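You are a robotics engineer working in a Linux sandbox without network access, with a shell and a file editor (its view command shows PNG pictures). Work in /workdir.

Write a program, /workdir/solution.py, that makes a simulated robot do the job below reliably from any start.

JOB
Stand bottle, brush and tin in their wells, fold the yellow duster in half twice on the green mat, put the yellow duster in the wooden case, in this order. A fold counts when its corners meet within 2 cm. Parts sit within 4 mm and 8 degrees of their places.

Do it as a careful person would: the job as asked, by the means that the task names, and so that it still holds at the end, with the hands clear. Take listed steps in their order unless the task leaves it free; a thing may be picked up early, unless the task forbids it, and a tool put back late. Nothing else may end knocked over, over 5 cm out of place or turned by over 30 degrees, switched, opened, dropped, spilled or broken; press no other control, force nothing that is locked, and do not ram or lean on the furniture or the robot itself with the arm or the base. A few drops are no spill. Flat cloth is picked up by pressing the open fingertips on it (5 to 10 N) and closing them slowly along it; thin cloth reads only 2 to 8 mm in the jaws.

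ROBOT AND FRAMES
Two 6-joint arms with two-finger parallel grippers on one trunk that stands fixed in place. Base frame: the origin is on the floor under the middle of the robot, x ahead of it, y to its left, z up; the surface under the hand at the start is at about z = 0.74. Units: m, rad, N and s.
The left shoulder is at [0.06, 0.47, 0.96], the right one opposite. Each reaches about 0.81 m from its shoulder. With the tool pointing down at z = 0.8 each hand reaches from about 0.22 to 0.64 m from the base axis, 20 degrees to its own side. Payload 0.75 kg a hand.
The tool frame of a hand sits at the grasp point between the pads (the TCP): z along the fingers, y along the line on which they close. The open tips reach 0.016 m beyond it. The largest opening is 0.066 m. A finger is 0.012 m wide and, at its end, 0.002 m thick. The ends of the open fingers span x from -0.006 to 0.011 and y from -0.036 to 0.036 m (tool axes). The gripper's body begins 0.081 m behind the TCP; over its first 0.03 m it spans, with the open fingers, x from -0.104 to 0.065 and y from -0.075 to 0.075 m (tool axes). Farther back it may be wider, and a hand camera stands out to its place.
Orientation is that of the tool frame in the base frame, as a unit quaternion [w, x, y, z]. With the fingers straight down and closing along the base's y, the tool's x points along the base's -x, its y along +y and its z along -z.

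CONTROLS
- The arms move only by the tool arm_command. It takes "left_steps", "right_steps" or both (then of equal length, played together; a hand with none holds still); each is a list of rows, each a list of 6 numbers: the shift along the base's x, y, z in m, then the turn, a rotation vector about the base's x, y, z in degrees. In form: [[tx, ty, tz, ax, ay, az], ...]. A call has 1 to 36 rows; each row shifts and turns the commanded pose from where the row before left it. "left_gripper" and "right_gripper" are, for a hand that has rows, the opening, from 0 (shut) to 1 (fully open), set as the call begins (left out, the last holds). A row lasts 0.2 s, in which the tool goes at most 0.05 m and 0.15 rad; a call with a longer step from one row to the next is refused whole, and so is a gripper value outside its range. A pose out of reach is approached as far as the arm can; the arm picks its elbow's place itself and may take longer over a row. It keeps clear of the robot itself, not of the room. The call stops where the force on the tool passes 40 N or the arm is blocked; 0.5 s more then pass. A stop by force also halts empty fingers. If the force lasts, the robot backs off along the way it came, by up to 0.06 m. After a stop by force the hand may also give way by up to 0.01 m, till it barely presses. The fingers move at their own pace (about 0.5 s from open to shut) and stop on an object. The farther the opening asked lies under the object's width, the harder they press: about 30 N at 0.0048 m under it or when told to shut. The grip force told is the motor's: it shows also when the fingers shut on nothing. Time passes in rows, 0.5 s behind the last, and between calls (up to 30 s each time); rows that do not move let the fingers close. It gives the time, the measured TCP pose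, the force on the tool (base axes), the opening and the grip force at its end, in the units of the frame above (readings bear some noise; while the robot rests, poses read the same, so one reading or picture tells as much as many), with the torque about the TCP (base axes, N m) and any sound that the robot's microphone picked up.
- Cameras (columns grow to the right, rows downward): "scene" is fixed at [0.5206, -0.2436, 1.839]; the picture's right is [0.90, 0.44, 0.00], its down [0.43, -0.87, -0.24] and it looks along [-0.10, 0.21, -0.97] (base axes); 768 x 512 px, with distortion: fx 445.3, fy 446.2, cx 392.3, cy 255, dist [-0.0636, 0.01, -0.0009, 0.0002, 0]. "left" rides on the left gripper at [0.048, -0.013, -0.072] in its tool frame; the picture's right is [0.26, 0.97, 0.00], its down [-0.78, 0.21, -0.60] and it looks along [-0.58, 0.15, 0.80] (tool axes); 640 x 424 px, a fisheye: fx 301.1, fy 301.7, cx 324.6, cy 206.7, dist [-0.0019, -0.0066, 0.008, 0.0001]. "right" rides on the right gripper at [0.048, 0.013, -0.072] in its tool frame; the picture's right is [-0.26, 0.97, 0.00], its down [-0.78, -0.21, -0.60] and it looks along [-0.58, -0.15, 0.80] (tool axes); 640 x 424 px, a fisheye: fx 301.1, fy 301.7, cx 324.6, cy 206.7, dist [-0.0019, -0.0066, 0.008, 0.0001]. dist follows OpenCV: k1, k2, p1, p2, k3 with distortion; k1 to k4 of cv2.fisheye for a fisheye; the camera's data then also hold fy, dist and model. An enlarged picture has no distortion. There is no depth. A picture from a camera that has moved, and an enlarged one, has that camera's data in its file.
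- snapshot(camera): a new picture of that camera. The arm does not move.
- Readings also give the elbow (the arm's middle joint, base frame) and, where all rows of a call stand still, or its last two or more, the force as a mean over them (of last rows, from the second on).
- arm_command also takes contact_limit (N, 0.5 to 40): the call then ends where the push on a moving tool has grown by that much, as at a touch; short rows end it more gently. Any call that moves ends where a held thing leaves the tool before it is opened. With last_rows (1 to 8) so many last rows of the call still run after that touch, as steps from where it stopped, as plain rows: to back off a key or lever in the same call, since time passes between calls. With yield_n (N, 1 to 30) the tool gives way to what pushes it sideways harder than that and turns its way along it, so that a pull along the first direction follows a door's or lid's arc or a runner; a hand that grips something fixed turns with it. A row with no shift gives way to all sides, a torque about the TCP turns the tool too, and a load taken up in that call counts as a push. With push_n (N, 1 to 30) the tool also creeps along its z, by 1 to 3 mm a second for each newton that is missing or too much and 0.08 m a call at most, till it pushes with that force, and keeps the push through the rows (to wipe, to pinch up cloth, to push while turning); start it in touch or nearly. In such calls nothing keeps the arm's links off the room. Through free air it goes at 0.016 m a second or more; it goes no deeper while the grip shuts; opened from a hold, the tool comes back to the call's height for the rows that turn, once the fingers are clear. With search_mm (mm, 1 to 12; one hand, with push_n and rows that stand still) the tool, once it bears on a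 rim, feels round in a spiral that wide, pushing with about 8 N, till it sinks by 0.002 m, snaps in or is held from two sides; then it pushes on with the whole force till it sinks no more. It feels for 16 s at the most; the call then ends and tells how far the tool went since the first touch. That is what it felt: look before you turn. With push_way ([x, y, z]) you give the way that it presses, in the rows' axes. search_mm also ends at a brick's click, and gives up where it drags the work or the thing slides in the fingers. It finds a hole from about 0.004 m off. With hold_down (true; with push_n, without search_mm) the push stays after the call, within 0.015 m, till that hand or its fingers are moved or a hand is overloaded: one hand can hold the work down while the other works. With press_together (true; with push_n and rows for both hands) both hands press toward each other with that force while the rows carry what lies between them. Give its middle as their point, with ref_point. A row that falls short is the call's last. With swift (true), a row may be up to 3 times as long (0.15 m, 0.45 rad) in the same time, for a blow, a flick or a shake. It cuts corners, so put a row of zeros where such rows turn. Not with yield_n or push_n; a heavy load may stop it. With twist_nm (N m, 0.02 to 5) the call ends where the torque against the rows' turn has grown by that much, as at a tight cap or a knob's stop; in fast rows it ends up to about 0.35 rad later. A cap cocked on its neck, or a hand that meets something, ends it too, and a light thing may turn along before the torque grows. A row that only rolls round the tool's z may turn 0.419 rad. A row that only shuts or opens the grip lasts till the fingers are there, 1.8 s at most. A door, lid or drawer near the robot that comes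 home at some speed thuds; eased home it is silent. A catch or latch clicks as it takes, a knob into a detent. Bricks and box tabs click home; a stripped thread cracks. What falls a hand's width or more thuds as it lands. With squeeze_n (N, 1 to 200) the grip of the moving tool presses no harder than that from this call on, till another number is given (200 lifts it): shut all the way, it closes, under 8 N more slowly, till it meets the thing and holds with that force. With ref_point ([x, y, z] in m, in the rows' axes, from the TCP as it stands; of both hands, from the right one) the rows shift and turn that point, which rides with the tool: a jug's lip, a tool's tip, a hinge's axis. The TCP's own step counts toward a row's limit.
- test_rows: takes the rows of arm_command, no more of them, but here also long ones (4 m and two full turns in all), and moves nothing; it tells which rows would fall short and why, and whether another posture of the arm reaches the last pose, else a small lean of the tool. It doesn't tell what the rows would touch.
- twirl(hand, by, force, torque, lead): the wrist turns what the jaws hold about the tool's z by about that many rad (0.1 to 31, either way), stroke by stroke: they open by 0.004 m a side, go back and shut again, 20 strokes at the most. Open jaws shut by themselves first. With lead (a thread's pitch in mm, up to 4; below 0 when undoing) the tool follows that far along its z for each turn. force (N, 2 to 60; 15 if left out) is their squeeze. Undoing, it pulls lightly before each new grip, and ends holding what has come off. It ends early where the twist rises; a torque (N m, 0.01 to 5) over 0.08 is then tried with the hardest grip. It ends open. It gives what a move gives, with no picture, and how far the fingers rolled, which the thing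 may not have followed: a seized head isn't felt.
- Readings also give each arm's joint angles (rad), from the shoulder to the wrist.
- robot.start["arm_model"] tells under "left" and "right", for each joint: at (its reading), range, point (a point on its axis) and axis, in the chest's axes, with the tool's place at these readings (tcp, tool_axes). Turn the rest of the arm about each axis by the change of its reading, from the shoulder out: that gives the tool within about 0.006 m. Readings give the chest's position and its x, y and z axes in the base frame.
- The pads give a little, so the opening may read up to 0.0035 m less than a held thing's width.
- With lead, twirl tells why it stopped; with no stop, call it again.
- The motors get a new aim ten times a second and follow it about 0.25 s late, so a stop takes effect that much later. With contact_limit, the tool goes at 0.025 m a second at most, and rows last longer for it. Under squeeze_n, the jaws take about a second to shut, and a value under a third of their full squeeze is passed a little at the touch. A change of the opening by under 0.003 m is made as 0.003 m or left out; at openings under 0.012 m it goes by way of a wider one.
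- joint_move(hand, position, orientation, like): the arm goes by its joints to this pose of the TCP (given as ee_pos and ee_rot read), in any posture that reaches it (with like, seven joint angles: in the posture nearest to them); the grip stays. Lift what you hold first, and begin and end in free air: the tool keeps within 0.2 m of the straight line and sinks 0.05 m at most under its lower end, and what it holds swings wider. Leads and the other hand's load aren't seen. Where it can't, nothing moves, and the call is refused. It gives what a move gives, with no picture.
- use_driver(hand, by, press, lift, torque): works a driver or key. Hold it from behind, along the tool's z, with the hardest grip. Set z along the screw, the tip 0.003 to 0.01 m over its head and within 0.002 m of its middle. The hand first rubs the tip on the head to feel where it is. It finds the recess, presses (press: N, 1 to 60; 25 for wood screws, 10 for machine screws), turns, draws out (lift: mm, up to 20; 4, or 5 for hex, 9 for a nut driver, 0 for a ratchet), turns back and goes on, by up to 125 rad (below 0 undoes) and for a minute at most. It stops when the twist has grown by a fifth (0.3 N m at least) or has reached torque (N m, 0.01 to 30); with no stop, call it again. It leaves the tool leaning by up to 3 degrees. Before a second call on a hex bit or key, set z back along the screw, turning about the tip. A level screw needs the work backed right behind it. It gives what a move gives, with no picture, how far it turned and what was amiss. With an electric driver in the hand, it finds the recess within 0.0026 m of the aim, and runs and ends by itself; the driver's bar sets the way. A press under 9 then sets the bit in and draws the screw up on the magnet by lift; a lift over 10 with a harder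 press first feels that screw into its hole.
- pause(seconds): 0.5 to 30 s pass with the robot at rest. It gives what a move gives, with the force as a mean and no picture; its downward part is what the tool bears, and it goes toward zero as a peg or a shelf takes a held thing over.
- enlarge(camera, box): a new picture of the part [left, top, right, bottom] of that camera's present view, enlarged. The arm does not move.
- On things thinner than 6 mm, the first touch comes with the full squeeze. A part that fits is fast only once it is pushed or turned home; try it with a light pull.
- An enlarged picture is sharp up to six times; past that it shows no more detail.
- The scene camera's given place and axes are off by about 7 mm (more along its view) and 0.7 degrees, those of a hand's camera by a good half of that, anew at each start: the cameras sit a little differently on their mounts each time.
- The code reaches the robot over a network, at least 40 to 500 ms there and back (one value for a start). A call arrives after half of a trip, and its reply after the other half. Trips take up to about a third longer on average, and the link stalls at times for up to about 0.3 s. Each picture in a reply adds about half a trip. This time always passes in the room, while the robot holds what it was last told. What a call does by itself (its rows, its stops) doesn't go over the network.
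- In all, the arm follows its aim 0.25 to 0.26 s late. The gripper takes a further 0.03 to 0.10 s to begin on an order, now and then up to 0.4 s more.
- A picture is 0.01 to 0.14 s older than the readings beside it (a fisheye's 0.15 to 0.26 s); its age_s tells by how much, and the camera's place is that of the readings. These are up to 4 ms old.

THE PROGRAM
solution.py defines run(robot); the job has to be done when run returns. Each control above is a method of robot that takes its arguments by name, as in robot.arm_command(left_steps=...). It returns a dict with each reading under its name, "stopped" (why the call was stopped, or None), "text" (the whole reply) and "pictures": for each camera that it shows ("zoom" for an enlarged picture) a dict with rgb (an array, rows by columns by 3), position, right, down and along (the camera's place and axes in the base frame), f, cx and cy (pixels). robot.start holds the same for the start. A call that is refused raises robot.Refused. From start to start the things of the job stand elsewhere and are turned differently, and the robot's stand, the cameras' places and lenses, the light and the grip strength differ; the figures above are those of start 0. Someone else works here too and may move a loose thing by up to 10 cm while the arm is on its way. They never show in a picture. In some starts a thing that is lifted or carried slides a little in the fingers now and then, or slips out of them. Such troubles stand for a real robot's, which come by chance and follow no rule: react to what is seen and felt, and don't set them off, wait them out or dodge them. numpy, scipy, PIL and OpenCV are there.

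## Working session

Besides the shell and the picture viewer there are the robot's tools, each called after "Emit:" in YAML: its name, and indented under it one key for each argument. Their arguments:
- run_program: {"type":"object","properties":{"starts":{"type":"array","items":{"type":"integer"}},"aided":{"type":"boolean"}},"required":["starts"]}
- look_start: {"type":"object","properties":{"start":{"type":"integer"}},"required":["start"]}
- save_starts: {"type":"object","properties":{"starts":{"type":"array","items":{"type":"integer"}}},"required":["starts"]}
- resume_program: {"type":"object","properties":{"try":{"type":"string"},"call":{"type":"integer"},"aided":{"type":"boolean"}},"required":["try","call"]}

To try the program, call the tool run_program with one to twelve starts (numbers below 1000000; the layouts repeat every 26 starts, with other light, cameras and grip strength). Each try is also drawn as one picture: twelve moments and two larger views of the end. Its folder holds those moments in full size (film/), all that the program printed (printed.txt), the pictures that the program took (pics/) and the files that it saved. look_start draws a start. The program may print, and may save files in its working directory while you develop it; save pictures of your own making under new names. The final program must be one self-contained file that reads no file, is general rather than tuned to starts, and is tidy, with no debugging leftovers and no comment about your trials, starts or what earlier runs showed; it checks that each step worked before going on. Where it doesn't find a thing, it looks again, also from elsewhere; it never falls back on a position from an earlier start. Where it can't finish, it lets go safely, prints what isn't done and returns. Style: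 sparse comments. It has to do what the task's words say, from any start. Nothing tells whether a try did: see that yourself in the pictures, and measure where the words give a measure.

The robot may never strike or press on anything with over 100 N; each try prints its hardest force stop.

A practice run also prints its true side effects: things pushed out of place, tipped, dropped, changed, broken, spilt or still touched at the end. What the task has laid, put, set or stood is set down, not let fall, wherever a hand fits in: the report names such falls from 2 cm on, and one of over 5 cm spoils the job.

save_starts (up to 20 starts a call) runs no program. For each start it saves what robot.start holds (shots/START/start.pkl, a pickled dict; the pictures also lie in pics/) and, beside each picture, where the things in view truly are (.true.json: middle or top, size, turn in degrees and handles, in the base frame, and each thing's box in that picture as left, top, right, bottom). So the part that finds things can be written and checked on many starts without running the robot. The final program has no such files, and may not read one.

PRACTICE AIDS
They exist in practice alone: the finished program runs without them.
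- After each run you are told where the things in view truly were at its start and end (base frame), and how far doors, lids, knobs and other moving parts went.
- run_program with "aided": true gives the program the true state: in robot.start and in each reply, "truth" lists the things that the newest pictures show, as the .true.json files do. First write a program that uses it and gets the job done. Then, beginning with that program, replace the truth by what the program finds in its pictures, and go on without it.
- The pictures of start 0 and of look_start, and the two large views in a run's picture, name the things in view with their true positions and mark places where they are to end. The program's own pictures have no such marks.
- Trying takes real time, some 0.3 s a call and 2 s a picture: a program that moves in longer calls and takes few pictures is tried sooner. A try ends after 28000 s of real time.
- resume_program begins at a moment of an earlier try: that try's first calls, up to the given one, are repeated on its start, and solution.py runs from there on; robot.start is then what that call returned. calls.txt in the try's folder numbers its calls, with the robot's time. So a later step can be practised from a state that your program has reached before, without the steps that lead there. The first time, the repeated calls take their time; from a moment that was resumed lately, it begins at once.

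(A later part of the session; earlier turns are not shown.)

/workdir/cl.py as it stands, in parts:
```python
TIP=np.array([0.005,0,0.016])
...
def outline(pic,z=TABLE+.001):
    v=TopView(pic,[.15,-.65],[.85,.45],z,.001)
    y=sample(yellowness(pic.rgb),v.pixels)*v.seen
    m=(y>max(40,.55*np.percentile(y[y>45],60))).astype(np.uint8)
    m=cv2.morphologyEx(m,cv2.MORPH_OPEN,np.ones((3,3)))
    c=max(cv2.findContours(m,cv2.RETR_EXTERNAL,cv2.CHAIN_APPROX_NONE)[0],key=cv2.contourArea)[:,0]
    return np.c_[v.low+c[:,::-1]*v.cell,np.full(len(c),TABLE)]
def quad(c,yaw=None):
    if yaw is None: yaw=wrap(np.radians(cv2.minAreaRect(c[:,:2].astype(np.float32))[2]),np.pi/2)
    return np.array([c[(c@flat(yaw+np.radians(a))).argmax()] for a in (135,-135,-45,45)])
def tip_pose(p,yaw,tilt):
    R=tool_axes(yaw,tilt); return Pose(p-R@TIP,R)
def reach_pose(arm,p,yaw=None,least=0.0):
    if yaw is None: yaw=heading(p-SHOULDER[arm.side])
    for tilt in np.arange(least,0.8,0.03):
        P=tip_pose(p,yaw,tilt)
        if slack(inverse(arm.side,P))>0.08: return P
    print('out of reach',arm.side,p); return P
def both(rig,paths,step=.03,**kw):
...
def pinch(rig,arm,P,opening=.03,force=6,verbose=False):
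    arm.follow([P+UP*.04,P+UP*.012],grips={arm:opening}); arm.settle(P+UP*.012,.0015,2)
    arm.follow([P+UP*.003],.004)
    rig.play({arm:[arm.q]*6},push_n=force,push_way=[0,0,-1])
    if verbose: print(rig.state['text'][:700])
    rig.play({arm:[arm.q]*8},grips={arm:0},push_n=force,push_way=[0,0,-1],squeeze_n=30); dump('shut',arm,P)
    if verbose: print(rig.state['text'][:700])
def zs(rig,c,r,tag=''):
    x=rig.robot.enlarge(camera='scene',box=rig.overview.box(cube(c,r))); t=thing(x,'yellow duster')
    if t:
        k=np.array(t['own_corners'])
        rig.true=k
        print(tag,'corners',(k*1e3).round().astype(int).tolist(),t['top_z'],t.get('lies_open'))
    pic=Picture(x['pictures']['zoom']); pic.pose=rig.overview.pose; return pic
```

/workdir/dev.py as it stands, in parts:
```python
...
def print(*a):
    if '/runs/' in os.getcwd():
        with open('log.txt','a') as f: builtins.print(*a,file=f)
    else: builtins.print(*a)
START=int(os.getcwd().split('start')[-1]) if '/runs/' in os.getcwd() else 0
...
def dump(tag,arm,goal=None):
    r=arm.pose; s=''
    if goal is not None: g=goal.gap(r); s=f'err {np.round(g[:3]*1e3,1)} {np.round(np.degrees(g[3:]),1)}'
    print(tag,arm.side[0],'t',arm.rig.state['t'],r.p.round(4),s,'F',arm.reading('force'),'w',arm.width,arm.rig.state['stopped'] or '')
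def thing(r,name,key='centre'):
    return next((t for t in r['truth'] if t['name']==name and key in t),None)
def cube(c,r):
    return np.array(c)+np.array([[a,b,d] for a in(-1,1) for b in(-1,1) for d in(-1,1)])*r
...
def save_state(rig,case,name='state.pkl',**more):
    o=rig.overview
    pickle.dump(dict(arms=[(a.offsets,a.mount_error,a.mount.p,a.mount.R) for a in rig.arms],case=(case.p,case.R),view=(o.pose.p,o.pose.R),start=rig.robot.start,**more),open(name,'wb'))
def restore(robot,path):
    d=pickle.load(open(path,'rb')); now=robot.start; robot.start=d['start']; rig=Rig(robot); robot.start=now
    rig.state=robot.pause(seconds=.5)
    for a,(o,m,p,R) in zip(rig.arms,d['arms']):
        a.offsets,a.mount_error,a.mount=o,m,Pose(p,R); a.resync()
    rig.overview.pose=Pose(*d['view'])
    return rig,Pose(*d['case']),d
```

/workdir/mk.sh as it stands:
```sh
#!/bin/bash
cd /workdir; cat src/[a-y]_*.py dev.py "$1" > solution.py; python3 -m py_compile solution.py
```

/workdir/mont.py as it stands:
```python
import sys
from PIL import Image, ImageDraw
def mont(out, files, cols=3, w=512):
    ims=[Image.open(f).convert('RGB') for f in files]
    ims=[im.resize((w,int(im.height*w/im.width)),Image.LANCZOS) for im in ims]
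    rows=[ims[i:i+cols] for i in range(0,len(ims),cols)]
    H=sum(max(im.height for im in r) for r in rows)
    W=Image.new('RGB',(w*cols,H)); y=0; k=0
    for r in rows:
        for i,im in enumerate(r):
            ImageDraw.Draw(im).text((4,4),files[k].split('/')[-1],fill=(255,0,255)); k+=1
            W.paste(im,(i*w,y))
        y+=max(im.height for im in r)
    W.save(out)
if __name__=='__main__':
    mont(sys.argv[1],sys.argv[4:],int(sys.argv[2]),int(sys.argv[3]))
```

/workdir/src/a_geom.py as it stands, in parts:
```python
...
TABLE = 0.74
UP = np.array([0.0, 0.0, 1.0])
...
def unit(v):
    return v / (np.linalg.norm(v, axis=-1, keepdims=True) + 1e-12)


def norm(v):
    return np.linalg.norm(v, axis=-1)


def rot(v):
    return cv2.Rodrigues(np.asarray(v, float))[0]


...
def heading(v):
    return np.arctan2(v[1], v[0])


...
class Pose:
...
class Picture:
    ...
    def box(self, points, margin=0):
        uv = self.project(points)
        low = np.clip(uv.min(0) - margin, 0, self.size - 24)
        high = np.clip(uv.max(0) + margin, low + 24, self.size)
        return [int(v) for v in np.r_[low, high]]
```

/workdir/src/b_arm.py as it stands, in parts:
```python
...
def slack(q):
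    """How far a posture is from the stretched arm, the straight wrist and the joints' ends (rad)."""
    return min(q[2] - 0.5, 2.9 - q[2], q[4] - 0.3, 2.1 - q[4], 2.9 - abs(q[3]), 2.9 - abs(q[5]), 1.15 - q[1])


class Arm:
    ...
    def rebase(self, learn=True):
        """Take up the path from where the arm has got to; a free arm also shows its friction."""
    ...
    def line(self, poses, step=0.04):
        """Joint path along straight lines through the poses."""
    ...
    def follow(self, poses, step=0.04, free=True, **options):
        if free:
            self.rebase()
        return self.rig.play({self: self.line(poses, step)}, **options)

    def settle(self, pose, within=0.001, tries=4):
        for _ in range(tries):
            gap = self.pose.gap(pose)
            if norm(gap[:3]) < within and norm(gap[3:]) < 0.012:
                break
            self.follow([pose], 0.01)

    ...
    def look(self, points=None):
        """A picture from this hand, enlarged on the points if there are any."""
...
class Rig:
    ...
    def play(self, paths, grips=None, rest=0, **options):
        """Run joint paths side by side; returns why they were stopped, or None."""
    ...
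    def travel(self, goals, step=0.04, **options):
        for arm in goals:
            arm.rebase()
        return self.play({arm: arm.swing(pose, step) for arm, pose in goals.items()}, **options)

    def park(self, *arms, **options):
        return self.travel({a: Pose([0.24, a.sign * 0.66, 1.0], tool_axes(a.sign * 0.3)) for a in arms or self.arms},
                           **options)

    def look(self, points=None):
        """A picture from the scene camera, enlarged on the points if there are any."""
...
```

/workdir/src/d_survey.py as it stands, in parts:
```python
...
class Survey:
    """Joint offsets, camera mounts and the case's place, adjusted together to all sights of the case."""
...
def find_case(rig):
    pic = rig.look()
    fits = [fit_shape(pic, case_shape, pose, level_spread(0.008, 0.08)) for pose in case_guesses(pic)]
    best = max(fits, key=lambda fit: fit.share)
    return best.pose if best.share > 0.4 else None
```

View /workdir/v/a.png

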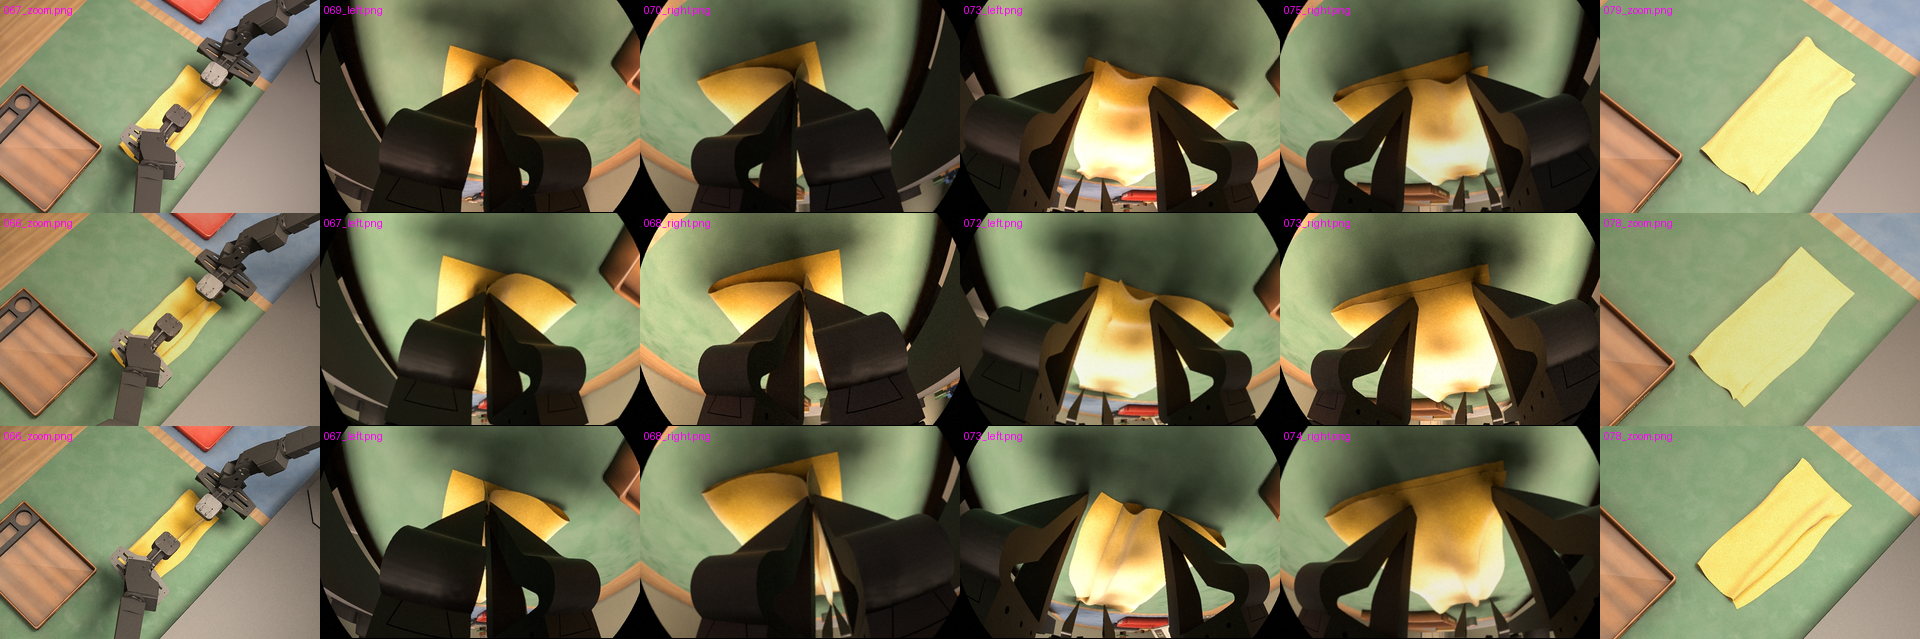

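```bash
cd /workdir && tail -2 runs/012_start39/calls.txt && cat > e6.py <<'E'
def run(robot):
    rig,case,d=restore(robot,'/workdir/runs/012_start39/state.pkl'); L,R=rig.arms; g=d['gauge']
    zs(rig,[.34,-.12,TABLE],[.1,.18,0],'begin')
    trials=[(.04,6,30,(.33,-.225),0),(.066,6,30,(.33,-.16),0),(.04,12,30,(.33,-.09),0),(.04,3,30,(.33,-.03),0),
            (.04,6,5,(.33,-.2),90),(.066,12,30,(.33,-.12),90),(.05,6,30,(.285,-.06),90),(.05,6,30,(.385,-.16),90)]
    for op,f,sq,p,h in trials:
        P=tip_pose(np.array([*p,TABLE]),np.radians(h),0)
        rig.travel({R:P+UP*.05},grips={R:op}); R.follow([P+UP*.012]); R.settle(P+UP*.012,.0015,2); R.follow([P+UP*.004],.004)
        kw=dict(push_n=f,push_way=[0,0,-1])
        rig.play({R:[R.q]*6},**kw); dump('push',R,P)
        rig.play({R:[R.q]*8},grips={R:0},squeeze_n=sq,**kw); w=R.width
        if sq<30: rig.play({R:[R.q]*3},grips={R:0},squeeze_n=30)
        R.follow([P+UP*.035],.01,free=False); print('TRIAL',op,f,sq,p,h,'w',w,R.width,rig.state['stopped']); R.look()
        R.follow([P+UP*.004],.01); rig.play({R:[R.q]*4},**kw); rig.play({R:[R.q]*5},grips={R:op},**kw); R.follow([P+UP*.06],.02,free=False)
    rig.park(R); zs(rig,[.34,-.12,TABLE],[.1,.18,0],'end')
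E
cat cl.py e6.py > /tmp/e.py && ./mk.sh /tmp/e.py
```

```text
61 107.4 s arm_command
62 107.5 s enlarge
```

Emit:
resume_program:
  try: "runs/012_start39"
  call: 61
  aided: true

```text
start 39: the program ran to its end; ended at 265 s after 108 calls; force stops 0; side effects: none; picture: runs/013_start39/film.png
truly, at the start (base frame, m): fluid bottle middle [0.661, 0.303, 0.782], turned -94.0 degrees; record brush middle [0.467, 0.367, 0.759], turned -27.0 degrees; putty tin middle [0.346, 0.286, 0.757], turned -169.0 degrees; yellow duster middle [0.499, -0.167, 0.74], its own corners [[0.367, -0.018, 0.741], [0.369, -0.307, 0.741], [0.622, -0.31, 0.741], [0.62, -0.021, 0.743]], 100% lying open; green mat top [0.435, 0.02, 0.74], turned 90.0 degrees; wooden case top [0.496, 0.16, 0.745], turned -90.0 degrees; wooden case middle [0.525, 0.16, 0.755], turned -90.0 degrees
truly, at the end (base frame, m): fluid bottle middle [0.661, 0.303, 0.782], turned -94.0 degrees; record brush middle [0.467, 0.367, 0.759], turned -27.0 degrees; putty tin middle [0.346, 0.286, 0.757], turned -169.0 degrees; yellow duster middle [0.327, -0.136, 0.744], its own corners [[0.233, -0.059, 0.747], [0.277, -0.262, 0.742], [0.271, -0.268, 0.741], [0.277, 0.01, 0.741]], 49% lying open; green mat top [0.435, 0.02, 0.74], turned 90.0 degrees; wooden case top [0.496, 0.16, 0.745], turned -90.0 degrees; switch spacer middle [0.475, -0.618, 0.807], turned -90.0 degrees; switch spacer middle [0.475, -0.682, 0.807], turned -90.0 degrees; green wafer middle [0.475, -0.65, 0.795], turned -90.0 degrees; switch spacer middle [0.475, -0.618, 0.783], turned -90.0 degrees; selector base middle [0.475, -0.65, 0.8], turned -90.0 degrees; new wafer middle [0.45, -0.845, 0.765], turned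 -90.0 degrees; scrap tray middle [0.49, -0.45, 0.752], turned -90.0 degrees; scale plate middle [0.545, -0.845, 0.764], turned -90.0 degrees
```

```bash
cd /workdir; d=$(ls -d runs/013*); cut -c1-140 $d/log.txt;  python3 mont.py v/a.png 5 380 $(ls $d/pics/*.png | tail -10)
```

```text
begin corners [[290, 30, 743], [269, -253, 742], [268, -262, 741], [269, 27, 741]] 0.759 0.54
push r t 118.2 [ 0.336 -0.225  0.758] err [ 1.  -0.2  2. ] [-0.2 -0.2  0.1] F [-0.6, -1.3, 11.8] w 0.0397 
TRIAL 0.04 6 30 (0.33, -0.225) 0 w 0.0029 0.0019 None
push r t 138.1 [ 0.338 -0.156  0.758] err [3.1 4.3 1.7] [ 0.6 -0.5 -0.4] F [-5.0, -6.3, 11.1] w 0.0659 
TRIAL 0.066 6 30 (0.33, -0.16) 0 w 0.009 0.0086 None
push r t 154.8 [ 0.336 -0.09   0.757] err [0.7 0.1 1.3] [ 0.2 -0.2 -0.4] F [-2.5, -2.5, 17.3] w 0.0403 
TRIAL 0.04 12 30 (0.33, -0.09) 0 w 0.0059 0.0017 None
push r t 175.2 [ 0.335 -0.031  0.758] err [-0.1 -1.2  1.7] [-0.3  0.2 -0. ] F [-4.8, -8.7, 7.0] w 0.0395 
TRIAL 0.04 3 30 (0.33, -0.03) 0 w 0.0021 0.0021 None
push r t 197.6 [ 0.332 -0.195  0.758] err [ 2.1 -0.2  1.7] [ 0.2 -0.2  0.1] F [0.0, 0.6, 14.6] w 0.0403 
TRIAL 0.04 6 5 (0.33, -0.2) 90 w 0.0172 0.0019 None
push r t 213.4 [ 0.332 -0.115  0.758] err [1.7 0.2 1.6] [ 0.1 -0.4  0.9] F [-3.0, -3.4, 17.1] w 0.0659 
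TRIAL 0.066 12 30 (0.33, -0.12) 90 w 0.0025 0.0021 None
push r t 233.5 [ 0.289 -0.052  0.757] err [3.9 2.5 1.5] [ 0.  -1.1  0.6] F [-2.7, -7.5, 9.2] w 0.0502 
TRIAL 0.05 6 30 (0.285, -0.06) 90 w 0.0017 0.0017 None
push r t 250.7 [ 0.386 -0.154  0.758] err [1.2 0.7 1.6] [ 0.1 -0.3  0.1] F [-1.0, -2.7, 12.1] w 0.05 
TRIAL 0.05 6 30 (0.385, -0.16) 90 w 0.0017 0.0017 None
end corners [[233, -59, 747], [277, -262, 742], [271, -268, 741], [277, 10, 741]] 0.763 0.49
```

View /workdir/v/a.png

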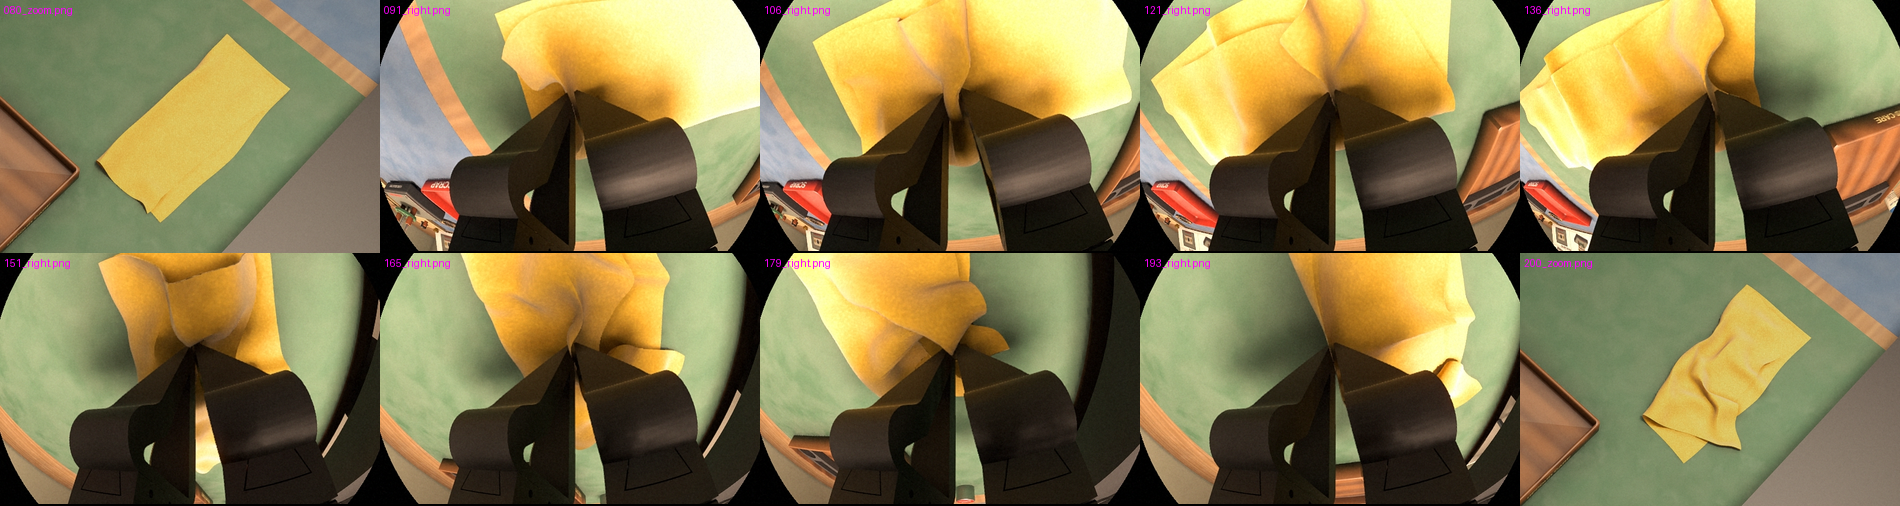

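```bash
cd /workdir && cat >> cl.py <<'E'
def truth(rig,arm,tag):
    x=rig.robot.snapshot(camera=arm.side); t=thing(x,'yellow duster')
    if t: rig.true=np.array(t['own_corners']); print(tag,'w',arm.width,(rig.true*1e3).round().astype(int).tolist())
def rolled(P,toward,deg):
    # lowers the finger on the side 'toward'
    s=np.sign(P.R[:,1]@toward); ax=unit(np.cross(UP,P.R[:,1]*s)); R=rot(ax*np.radians(deg))@P.R
    return Pose(P@TIP-R@TIP,R)
def trial(rig,arm,P,op,f,tag,lift=.045):
    rig.travel({arm:P+UP*.05},grips={arm:op}); arm.follow([P+UP*.012]); arm.settle(P+UP*.012,.0015,2); arm.follow([P+UP*.005],.004)
    kw=dict(push_n=f,push_way=[0,0,-1])
    rig.play({arm:[arm.q]*6},**kw); dump('push',arm,P); truth(rig,arm,tag+' pushed')
    rig.play({arm:[arm.q]*8},grips={arm:0},squeeze_n=30,**kw); w=arm.width
    arm.follow([P+UP*lift],.01,free=False); truth(rig,arm,f'{tag} {w} lifted')
    arm.follow([P+UP*.006],.01); rig.play({arm:[arm.q]*4},grips={arm:op}); arm.follow([P+UP*.06],.02,free=False)
E
cat > e7.py <<'E'
def run(robot):
    rig=Rig(robot); rig.park(); L,R=rig.arms
    sv=Survey(rig,find_case(rig)); sv.run()
    A,B,C,D=k=quad(outline(zs(rig,[.5,-.15,TABLE],[.3,.35,0],'start'))); gauge=(k-rig.true).mean(0)*[1,1,0]; print('gauge',gauge)
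    save_state(rig,sv.case,gauge=gauge)
    V=START//26%6; op=[.04,.04,.04,.035,.035,.04][V]; st=[0,0,0,0,0,.014][V]; print('variant',V)
    iy=.016
    u=unit(D-A+C-B); v=unit(A-B); yaw=heading(u); W=norm(A-B); N=norm(D-A)
    PL=reach_pose(L,(A+D)/2-u*st/2-v*iy,yaw-np.pi/2); PR=reach_pose(R,(B+C)/2-u*st/2+v*iy,yaw+np.pi/2,.2)
    rig.travel({L:PL+UP*.08,R:PR+UP*.08})
    pinch(rig,L,PL,op)
    PL=PL+UP*.015-v*.008; L.follow([PL],.01,free=False)
    pinch(rig,R,PR,op)
    R.follow([PR+UP*.015],.01,free=False)
    w=W/2-iy-.002; n=N/2-op/2
    c=.03-W/2; xn=.31
    def at(x,z): return {L:reach_pose(L,np.array([x,c+w,TABLE+z]),-np.pi/2,.2),R:reach_pose(R,np.array([x,c-w,TABLE+z]),np.pi/2,.2)}
    def go(pts,step=.03):
        P=[at(*p) for p in pts]; L.rebase(); R.rebase(); both(rig,{a:[p[a] for p in P] for a in (L,R)},step)
    go([(.47,n+.02),(xn-.035,n+.02)]); rig.robot.pause(seconds=1); truth(rig,L,'hang')
    go([(xn-.02,n),(xn+n-.02,.03),(xn+n,.012)],.02); truth(rig,L,'laid')
    P=at(xn+n+.02,.012); rig.play({a:a.line([P[a]],.007) for a in (L,R)},grips={L:.03,R:.03}); go([(xn+n+.02,.08)],.015); rig.park()
    zs(rig,[.37,c,TABLE],[.1,.18,0],'fold1')
    for arm,i,j,s in ((R,1,2,1),(L,0,3,-1)):
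        a,b=rig.true[[i,j]]+gauge; K=np.array([min(a[0],b[0]),s*min(s*a[1],s*b[1]),TABLE]); dg=unit(np.array([1,s,0])); Y=np.array([0,s,0]); X=np.array([1,0,0])
        if V==0: P,op,f=tip_pose(K+dg*.014,heading(dg),0),.04,6
        if V==1: P,op,f=tip_pose(K+dg*.022,heading(dg),0),.06,6
        if V in(2,3): P,op,f=rolled(tip_pose(K+X*.015+Y*.019,0,0),-Y,[2.5,4][V-2]),.05,6
        if V==4: P,op,f=tip_pose(K+X*.015+Y*.031,0,0),.05,18
        if V==5: P,op,f=rolled(tip_pose(K+X*.029+Y*.015,heading(Y),0),-X,1.2),.05,6
        trial(rig,arm,P,op,f,'corner'); rig.park(arm)
    o=outline(zs(rig,[.37,c,TABLE],[.1,.18,0],'after')); o=o[np.abs(o[:,1]-c)<.006]; E=o[o[:,0].argmin()]
    if V==5: P,op,f=tip_pose(E+X*.004,0,0),.04,6
    else: P,op,f=rolled(tip_pose(E+X*.019,np.pi/2,0),-X,[1.5,5,2.5,4,2.5][V]),.05,[6,6,6,6,12][V]
    trial(rig,R,P,op,f,'middle',.06)
E
cat cl.py e7.py > /tmp/e.py && ./mk.sh /tmp/e.py
```

```text
(no output)
```

Emit:
run_program:
  starts: [8,34,60,86,112,138]
  aided: true

```text
start 8: the program ran to its end; ended at 169 s after 90 calls; force stops 0; side effects: none; picture: runs/014_start8/film.png
truly, at the start (base frame, m): fluid bottle middle [0.702, 0.256, 0.782], turned 22.0 degrees; record brush middle [0.578, 0.409, 0.759], turned -168.0 degrees; putty tin middle [0.467, 0.426, 0.757], turned 88.0 degrees; yellow duster middle [0.501, -0.119, 0.74], its own corners [[0.337, -0.006, 0.741], [0.408, -0.287, 0.741], [0.655, -0.23, 0.741], [0.584, 0.051, 0.743]], 100% lying open; green mat top [0.435, 0.07, 0.74], turned 90.0 degrees; wooden case top [0.496, 0.21, 0.745], turned -90.0 degrees; wooden case middle [0.525, 0.21, 0.755], turned -90.0 degrees
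truly, at the end (base frame, m): fluid bottle middle [0.702, 0.256, 0.782], turned 22.0 degrees; record brush middle [0.578, 0.409, 0.759], turned -168.0 degrees; putty tin middle [0.467, 0.426, 0.757], turned 88.0 degrees; yellow duster middle [0.345, -0.122, 0.745], its own corners [[0.263, -0.012, 0.745], [0.279, -0.244, 0.748], [0.286, -0.246, 0.749], [0.275, -0.019, 0.743]], 46% lying open; green mat top [0.435, 0.07, 0.74], turned 90.0 degrees; wooden case top [0.496, 0.21, 0.745], turned -90.0 degrees; scrap tray middle [0.49, -0.4, 0.752], turned -90.0 degrees; wooden case middle [0.525, 0.21, 0.755], turned -90.0 degrees

start 34: the program ran to its end; ended at 161 s after 89 calls; force stops 0; side effects: none; picture: runs/014_start34/film.png
truly, at the start (base frame, m): fluid bottle middle [0.702, 0.256, 0.782], turned 22.0 degrees; record brush middle [0.578, 0.409, 0.759], turned -168.0 degrees; putty tin middle [0.467, 0.426, 0.757], turned 88.0 degrees; yellow duster middle [0.501, -0.119, 0.74], its own corners [[0.337, -0.006, 0.741], [0.408, -0.287, 0.741], [0.655, -0.23, 0.741], [0.584, 0.051, 0.743]], 100% lying open; green mat top [0.435, 0.07, 0.74], turned 90.0 degrees; wooden case top [0.496, 0.21, 0.745], turned -90.0 degrees; wooden case middle [0.525, 0.21, 0.755], turned -90.0 degrees
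truly, at the end (base frame, m): fluid bottle middle [0.702, 0.256, 0.782], turned 22.0 degrees; record brush middle [0.578, 0.409, 0.759], turned -168.0 degrees; putty tin middle [0.467, 0.426, 0.757], turned 88.0 degrees; yellow duster middle [0.376, -0.068, 0.751], its own corners [[0.33, 0.054, 0.748], [0.339, -0.163, 0.741], [0.488, -0.102, 0.741], [0.328, 0.021, 0.74]], 34% lying open; green mat top [0.435, 0.07, 0.74], turned 90.0 degrees; wooden case top [0.496, 0.21, 0.745], turned -90.0 degrees; scrap tray middle [0.49, -0.4, 0.752], turned -90.0 degrees; wooden case middle [0.525, 0.21, 0.755], turned -90.0 degrees

start 60: the program ran to its end; ended at 160 s after 91 calls; force stops 0; side effects: none; picture: runs/014_start60/film.png
truly, at the start (base frame, m): fluid bottle middle [0.702, 0.256, 0.782], turned 22.0 degrees; record brush middle [0.578, 0.409, 0.759], turned -168.0 degrees; putty tin middle [0.467, 0.426, 0.757], turned 88.0 degrees; yellow duster middle [0.501, -0.119, 0.74], its own corners [[0.337, -0.006, 0.741], [0.408, -0.287, 0.741], [0.655, -0.23, 0.741], [0.584, 0.051, 0.743]], 100% lying open; green mat top [0.435, 0.07, 0.74], turned 90.0 degrees; wooden case top [0.496, 0.21, 0.745], turned -90.0 degrees; wooden case middle [0.525, 0.21, 0.755], turned -90.0 degrees
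truly, at the end (base frame, m): fluid bottle middle [0.702, 0.256, 0.782], turned 22.0 degrees; record brush middle [0.578, 0.409, 0.759], turned -168.0 degrees; putty tin middle [0.467, 0.426, 0.757], turned 88.0 degrees; yellow duster middle [0.345, -0.112, 0.745], its own corners [[0.269, 0.002, 0.746], [0.28, -0.214, 0.743], [0.277, -0.22, 0.743], [0.283, 0.015, 0.741]], 45% lying open; green mat top [0.435, 0.07, 0.74], turned 90.0 degrees; wooden case top [0.496, 0.21, 0.745], turned -90.0 degrees; scrap tray middle [0.49, -0.4, 0.752], turned -90.0 degrees; wooden case middle [0.525, 0.21, 0.755], turned -90.0 degrees

start 86: the program ran to its end; ended at 168 s after 91 calls; force stops 0; side effects: none; picture: runs/014_start86/film.png
truly, at the start (base frame, m): fluid bottle middle [0.702, 0.256, 0.782], turned 22.0 degrees; record brush middle [0.578, 0.409, 0.759], turned -168.0 degrees; putty tin middle [0.467, 0.426, 0.757], turned 88.0 degrees; yellow duster middle [0.501, -0.119, 0.74], its own corners [[0.337, -0.006, 0.741], [0.408, -0.286, 0.741], [0.655, -0.229, 0.741], [0.584, 0.051, 0.743]], 100% lying open; green mat top [0.435, 0.07, 0.74], turned 90.0 degrees; wooden case top [0.496, 0.21, 0.745], turned -90.0 degrees; wooden case middle [0.525, 0.21, 0.755], turned -90.0 degrees
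truly, at the end (base frame, m): fluid bottle middle [0.702, 0.256, 0.782], turned 22.0 degrees; record brush middle [0.578, 0.409, 0.759], turned -168.0 degrees; putty tin middle [0.467, 0.426, 0.757], turned 88.0 degrees; yellow duster middle [0.371, -0.063, 0.75], its own corners [[0.299, 0.054, 0.741], [0.325, -0.168, 0.741], [0.488, -0.06, 0.741], [0.321, 0.029, 0.741]], 41% lying open; green mat top [0.435, 0.07, 0.74], turned 90.0 degrees; wooden case top [0.496, 0.21, 0.745], turned -90.0 degrees; scrap tray middle [0.49, -0.4, 0.752], turned -90.0 degrees; wooden case middle [0.525, 0.21, 0.755], turned -90.0 degrees

start 112: the program ran to its end; ended at 162 s after 91 calls; force stops 0; side effects: none; picture: runs/014_start112/film.png
truly, at the start (base frame, m): fluid bottle middle [0.702, 0.256, 0.782], turned 22.0 degrees; record brush middle [0.578, 0.409, 0.759], turned -168.0 degrees; putty tin middle [0.467, 0.426, 0.757], turned 88.0 degrees; yellow duster middle [0.501, -0.119, 0.74], its own corners [[0.337, -0.006, 0.741], [0.408, -0.287, 0.741], [0.655, -0.23, 0.741], [0.584, 0.051, 0.743]], 100% lying open; green mat top [0.435, 0.07, 0.74], turned 90.0 degrees; wooden case top [0.496, 0.21, 0.745], turned -90.0 degrees; wooden case middle [0.525, 0.21, 0.755], turned -90.0 degrees; scrap tray middle [0.49, -0.4, 0.752], turned -90.0 degrees
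truly, at the end (base frame, m): fluid bottle middle [0.702, 0.256, 0.782], turned 22.0 degrees; record brush middle [0.578, 0.409, 0.759], turned -168.0 degrees; putty tin middle [0.467, 0.426, 0.757], turned 88.0 degrees; yellow duster middle [0.349, -0.121, 0.743], its own corners [[0.267, -0.005, 0.752], [0.277, -0.239, 0.741], [0.305, -0.26, 0.741], [0.31, 0.024, 0.741]], 51% lying open; green mat top [0.435, 0.07, 0.74], turned 90.0 degrees; wooden case top [0.496, 0.21, 0.745], turned -90.0 degrees; scrap tray middle [0.49, -0.4, 0.752], turned -90.0 degrees; wooden case middle [0.525, 0.21, 0.755], turned -90.0 degrees

start 138: the program ran to its end; ended at 195 s after 89 calls; force stops 0; side effects: none; picture: runs/014_start138/film.png
truly, at the start (base frame, m): fluid bottle middle [0.702, 0.256, 0.782], turned 22.0 degrees; record brush middle [0.578, 0.409, 0.759], turned -168.0 degrees; putty tin middle [0.467, 0.426, 0.757], turned 88.0 degrees; yellow duster middle [0.501, -0.119, 0.74], its own corners [[0.337, -0.006, 0.741], [0.408, -0.287, 0.741], [0.655, -0.23, 0.741], [0.584, 0.051, 0.743]], 100% lying open; green mat top [0.435, 0.07, 0.74], turned 90.0 degrees; wooden case top [0.496, 0.21, 0.745], turned -90.0 degrees; wooden case middle [0.525, 0.21, 0.755], turned -90.0 degrees
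truly, at the end (base frame, m): fluid bottle middle [0.702, 0.256, 0.782], turned 22.0 degrees; record brush middle [0.578, 0.409, 0.759], turned -168.0 degrees; putty tin middle [0.467, 0.426, 0.757], turned 88.0 degrees; yellow duster middle [0.378, -0.033, 0.749], its own corners [[0.329, 0.076, 0.741], [0.347, -0.167, 0.748], [0.532, -0.024, 0.741], [0.31, 0.061, 0.741]], 50% lying open; green mat top [0.435, 0.07, 0.74], turned 90.0 degrees; wooden case top [0.496, 0.21, 0.745], turned -90.0 degrees; scrap tray middle [0.49, -0.4, 0.752], turned -90.0 degrees; wooden case middle [0.525, 0.21, 0.755], turned -90.0 degrees
```

```bash
cd /workdir; for s in 8 34 60 86 112 138; do grep -vE "^start|^gauge|^push|^shut|pushed|laid" runs/014_start$s/log.txt | cut -c1-140; done; python3 mont.py v/a.png 6 320 $(for k in 8 6 4 1; do for s in 8 34 60 86 112 138; do ls runs/014_start$s/pics/*.png | tail -$k | head -1; done; done)
```

```text
variant 0
hang w 0.0023 [[287, 32, 755], [283, -257, 760], [297, -262, 761], [293, 25, 755]]
fold1 corners [[309, 36, 741], [301, -253, 741], [307, -258, 741], [318, 31, 741]] 0.756 0.54
corner 0.0032 lifted w 0.0019 [[296, 14, 741], [306, -254, 790], [309, -252, 791], [310, 14, 741]]
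corner 0.0017 lifted w 0.0017 [[297, 16, 780], [293, -256, 748], [302, -257, 750], [305, 9, 771]]
after corners [[299, 26, 746], [294, -256, 748], [302, -257, 750], [304, 16, 743]] 0.753 0.52
middle 0.0027 lifted w 0.0026 [[261, -16, 741], [278, -237, 741], [286, -243, 745], [275, -20, 743]]
variant 1
hang w 0.002 [[281, 62, 757], [388, -180, 741], [498, -36, 741], [265, 33, 756]]
fold1 corners [[327, 79, 741], [388, -180, 741], [501, -38, 741], [325, 44, 741]] 0.787 0.43
corner 0.0 lifted w 0.0 [[318, 65, 741], [403, -190, 741], [506, -30, 741], [318, 29, 741]]
corner 0.0016 lifted w 0.0016 [[325, 61, 786], [402, -197, 741], [509, -40, 741], [335, 31, 741]]
after corners [[323, 64, 749], [401, -197, 741], [510, -40, 741], [324, 32, 741]] 0.783 0.41
middle 0.0025 lifted w 0.0025 [[330, 54, 746], [362, -170, 741], [471, -100, 741], [329, 19, 741]]
variant 2
hang w 0.0015 [[266, 32, 755], [283, -257, 759], [311, -262, 768], [289, 24, 756]]
fold1 corners [[315, 33, 741], [310, -257, 742], [309, -258, 741], [324, 31, 741]] 0.763 0.51
corner 0.0061 lifted w 0.0049 [[298, 15, 741], [317, -239, 787], [307, -255, 742], [321, 24, 741]]
corner 0.0011 lifted w 0.0011 [[303, 12, 787], [302, -247, 742], [300, -255, 742], [321, 25, 741]]
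after corners [[301, 27, 749], [300, -243, 742], [298, -251, 742], [319, 35, 741]] 0.756 0.52
middle 0.003 lifted w 0.003 [[269, -10, 741], [278, -213, 742], [277, -220, 741], [285, 8, 741]]
variant 3
hang w 0.0018 [[262, 65, 762], [391, -182, 741], [502, -36, 741], [263, 51, 773]]
fold1 corners [[315, 74, 741], [391, -182, 741], [501, -37, 741], [334, 53, 741]] 0.775 0.44
corner 0.0 lifted w 0.0 [[315, 74, 741], [390, -176, 741], [501, -37, 741], [334, 53, 741]]
corner 0.0 lifted w 0.0 [[309, 69, 741], [384, -196, 741], [503, -40, 741], [329, 44, 741]]
after corners [[311, 86, 741], [371, -188, 741], [503, -41, 741], [330, 51, 740]] 0.775 0.47
middle 0.002 lifted w 0.002 [[299, 50, 741], [325, -172, 763], [473, -81, 741], [323, 31, 741]]
variant 4
hang w 0.0019 [[285, 28, 750], [283, -262, 763], [292, -266, 761], [290, 21, 752]]
fold1 corners [[312, 33, 741], [305, -257, 741], [307, -260, 741], [321, 27, 741]] 0.754 0.52
corner 0.0048 lifted w 0.0017 [[286, 11, 741], [305, -233, 758], [308, -258, 741], [321, 27, 741]]
corner 0.0101 lifted w 0.0101 [[288, -11, 770], [305, -257, 742], [308, -261, 741], [320, 25, 741]]
after corners [[285, 2, 746], [305, -257, 742], [308, -261, 741], [320, 25, 741]] 0.757 0.5
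middle 0.0019 lifted w 0.0019 [[270, -23, 741], [280, -231, 741], [306, -255, 741], [320, 25, 741]]
variant 5
hang w 0.0016 [[272, 73, 784], [373, -187, 741], [540, -7, 741], [275, 75, 756]]
fold1 corners [[346, 87, 741], [372, -186, 741], [541, -7, 741], [319, 82, 741]] 0.797 0.53
corner 0.0012 lifted w 0.0012 [[339, 80, 741], [407, -172, 751], [538, -19, 741], [315, 75, 741]]
corner 0.0027 lifted w 0.0023 [[341, 84, 791], [379, -171, 741], [537, -22, 741], [341, 71, 763]]
after corners [[335, 88, 741], [379, -171, 741], [537, -22, 741], [314, 78, 741]] 0.793 0.52
middle 0.0023 lifted w 0.002 [[325, 67, 741], [343, -135, 742], [531, -24, 741], [310, 59, 741]]
```

View /workdir/v/a.png

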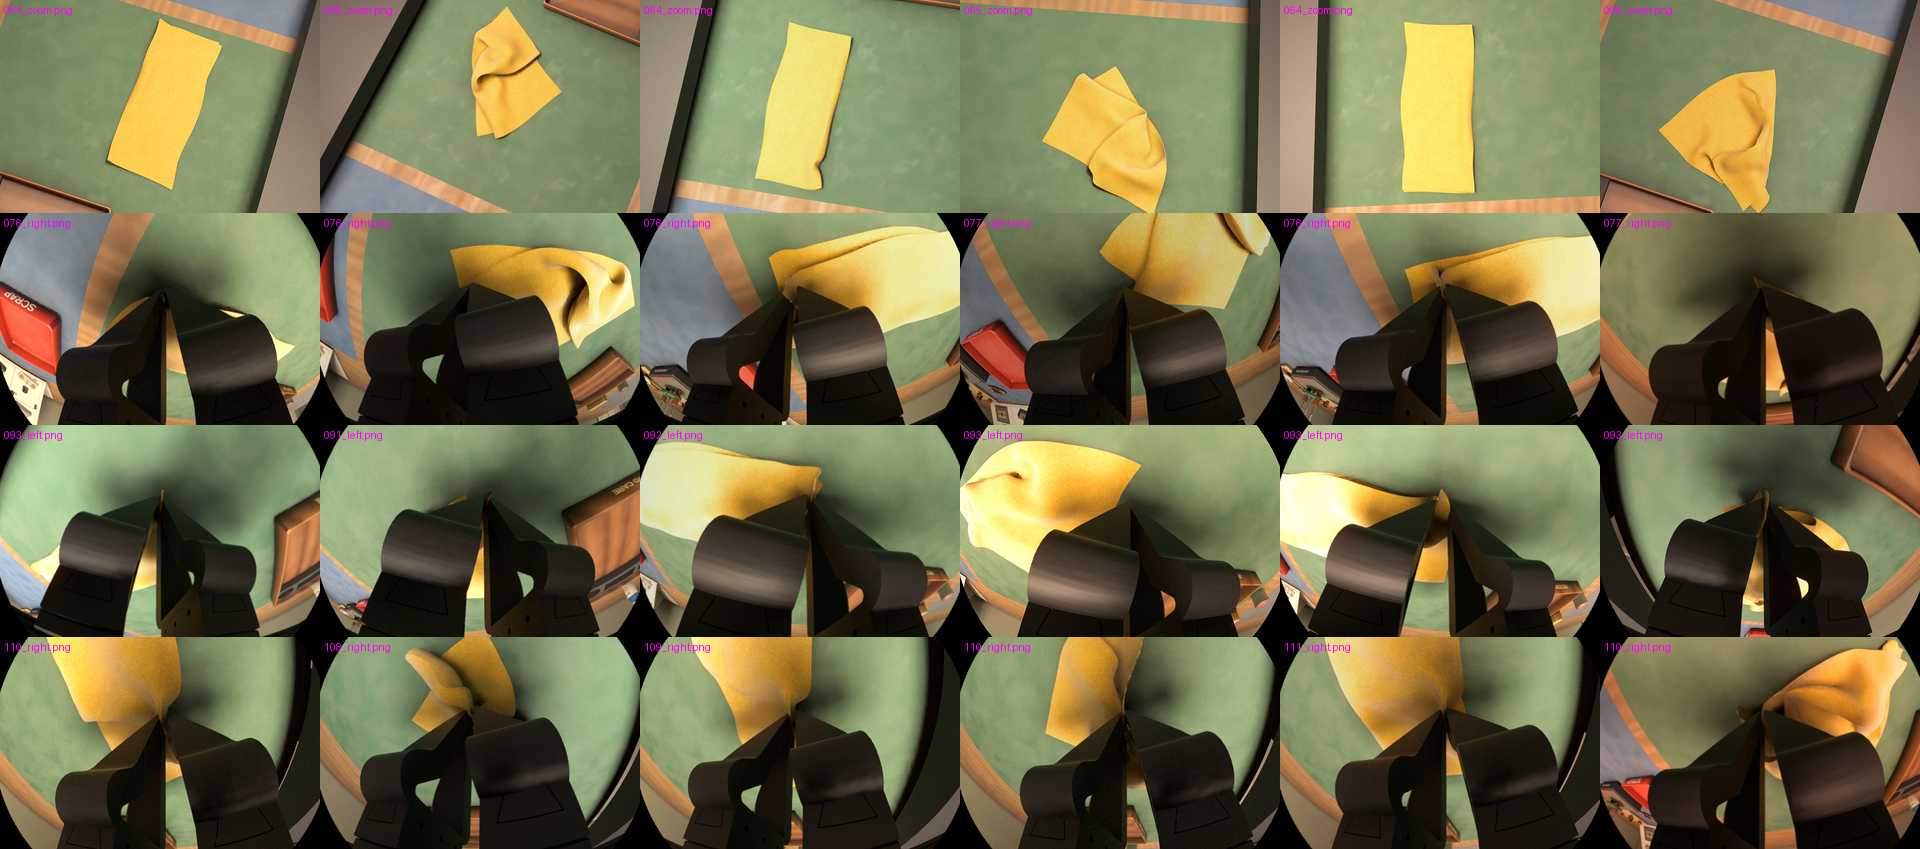

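```bash
cd /workdir && for s in 8 34 60 86 112 138; do grep -E "^shut" runs/014_start$s/log.txt | head -2 | cut -c1-140; done; ls runs/014_start34/film; python3 mont.py v/a.png 4 480 runs/014_start34/film/{04,05,06}*.png runs/014_start34/pics/057_left.png runs/014_start86/film/{04,05,06}*.png runs/014_start86/pics/05[67]_left.png 2>&1 | tail -1; sed -n 28,48p runs/014_start34/calls.txt | tr '\n' ';'
```

```text
shut l t 66.2 [0.468 0.004 0.759] err [ 3.7 -1.4  2. ] [-0.7 -0.7  0.2] F [5.0, -3.8, 8.9] w 0.0031 
shut r t 78.7 [ 0.529 -0.241  0.755] err [ 0.2  1.1 -1.9] [ 0.3 -0.4 -0.2] F [-5.1, -2.5, 9.8] w 0.0023 
shut l t 68.6 [0.463 0.006 0.758] err [-0.5 -1.7  1.2] [-0.4 -0.1 -0. ] F [-2.9, 3.9, 7.8] w 0.0031 
shut r t 78.1 [ 0.532 -0.235  0.755] err [ 3.1  2.8 -1.6] [ 0.3 -0.6  0.2] F [-5.6, -3.3, 9.7] w 0.0 
shut l t 68.0 [0.463 0.004 0.758] err [-1.2 -1.3  0.9] [-0.2 -0.3 -0.2] F [-7.5, 8.5, 8.7] w 0.0027 
shut r t 77.3 [ 0.528 -0.236  0.757] err [0.9 3.3 0.2] [ 0.2 -0.8  0.3] F [-0.6, -0.7, 8.6] w 0.0015 
shut l t 69.1 [0.463 0.006 0.756] err [ 0.9 -1.5 -0.4] [-0.9 -0.3  0.1] F [-0.5, -1.4, 9.4] w 0.0018 
shut r t 78.8 [ 0.524 -0.236  0.755] err [ 1.1  0.3 -1.5] [ 0.1 -0.5  0.3] F [-7.4, -2.9, 8.9] w 0.0 
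shut l t 64.1 [0.464 0.004 0.757] err [ 1.1 -2.5  0.6] [-0.8 -0.9  0.1] F [-9.1, 9.2, 10.1] w 0.0019 
shut r t 72.9 [ 0.527 -0.237  0.755] err [ 0.1  0.7 -1.9] [ 0.5 -0.1 -0.3] F [-11.9, -4.6, 9.1] w 0.0017 
shut l t 75.1 [ 0.456 -0.     0.757] err [ 1.  -3.8  0.8] [-1.  -0.6  0. ] F [0.6, 0.6, 9.4] w 0.0016 
shut r t 90.9 [ 0.521 -0.239  0.755] err [ 3.8  2.6 -1.2] [ 0.5 -0.8 -0.1] F [-5.3, -2.4, 9.9] w 0.0 
00_0s.png
01_5s.png
02_26s.png
03_39s.png
04_49s.png
05_62s.png
06_79s.png
07_96s.png
08_108s.png
09_124s.png
10_149s.png
11_161s.png
28 57.0 s arm_command;29 57.9 s arm_command;30 58.7 s arm_command;31 59.9 s arm_command;32 61.6 s arm_command;33 68.6 s arm_command;34 70.1 s arm_command;35 71.1 s arm_command;36 71.9 s arm_command;37 72.7 s arm_command;38 73.8 s arm_command;39 75.5 s arm_command;40 78.1 s arm_command;41 79.1 s arm_command;42 82.2 s arm_command;43 83.8 s pause;44 83.9 s snapshot;45 86.7 s arm_command;46 86.8 s snapshot;47 88.0 s arm_command;48 89.6 s arm_command;
```

```bash
cd /workdir && python3 -c "
from PIL import Image
print(Image.open('runs/014_start34/film/06_79s.png').size)"; python3 mont.py v/a.png 2 800 runs/014_start34/film/06_79s.png runs/014_start86/film/06*.png
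```

```text
(640, 400)
```

View /workdir/v/a.png

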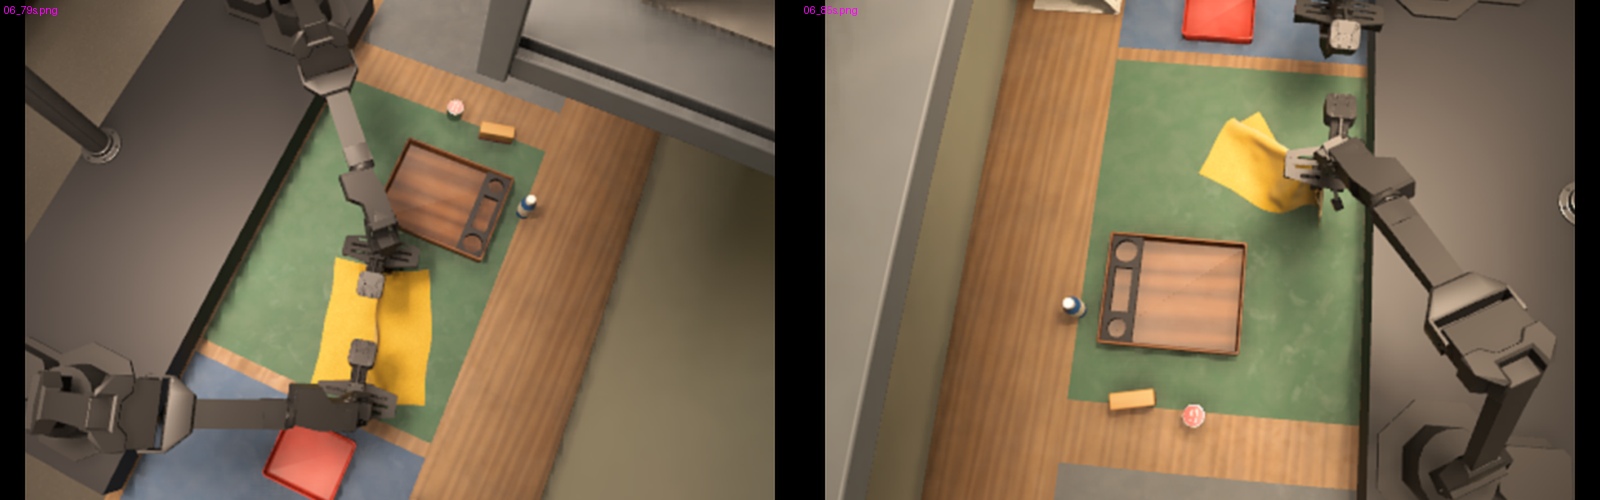

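```bash
cd /workdir && cat > e8.py <<'E'
def run(robot):
    rig=Rig(robot); L,R=rig.arms; rig.park(grips={L:0,R:0})
    d=np.radians
    for k,(hl,tl,hr,tr,op) in enumerate([(-90,30,90,30,0),(-90,45,90,45,0),(-90,50,45,0,.05),(-90,50,0,0,.05),(-45,35,45,35,0),(-70,35,110,35,0),(-60,30,120,30,0),(-90,50,135,0,.05),(-90,50,-45,0,.05),(-110,45,45,0,.05),(-120,40,45,10,.05)]):
        s=.26
        PL=tip_pose(np.array([.36,s/2,.8]),d(hl),d(tl)); PR=tip_pose(np.array([.36,-s/2,.78 if op else .8]),d(hr),d(tr))
        rig.travel({L:PL+[0,.05,.05],R:PR+[0,-.05,.05]},grips={R:op}); both(rig,{L:[PL],R:[PR]})
        x=robot.test_rows(left_steps=[[0,-.0035,0,0,0,0]]*34,right_steps=[[0,.0035,0,0,0,0]]*34)
        print(hl,tl,hr,tr,round(slack(L.q),2),round(slack(R.q),2),x['text'][:330].replace('\n',' '))
        if k==0:
            print(list(x)); robot.enlarge(camera='scene',box=rig.overview.box(cube([.36,0,.88],[.15,.25,.08]))); L.look(); R.look()
        both(rig,{L:[PL+[0,.05,.05]],R:[PR+[0,-.05,.05]]})
E
cat cl.py e8.py > /tmp/e.py && ./mk.sh /tmp/e.py
```

```text
(no output)
```

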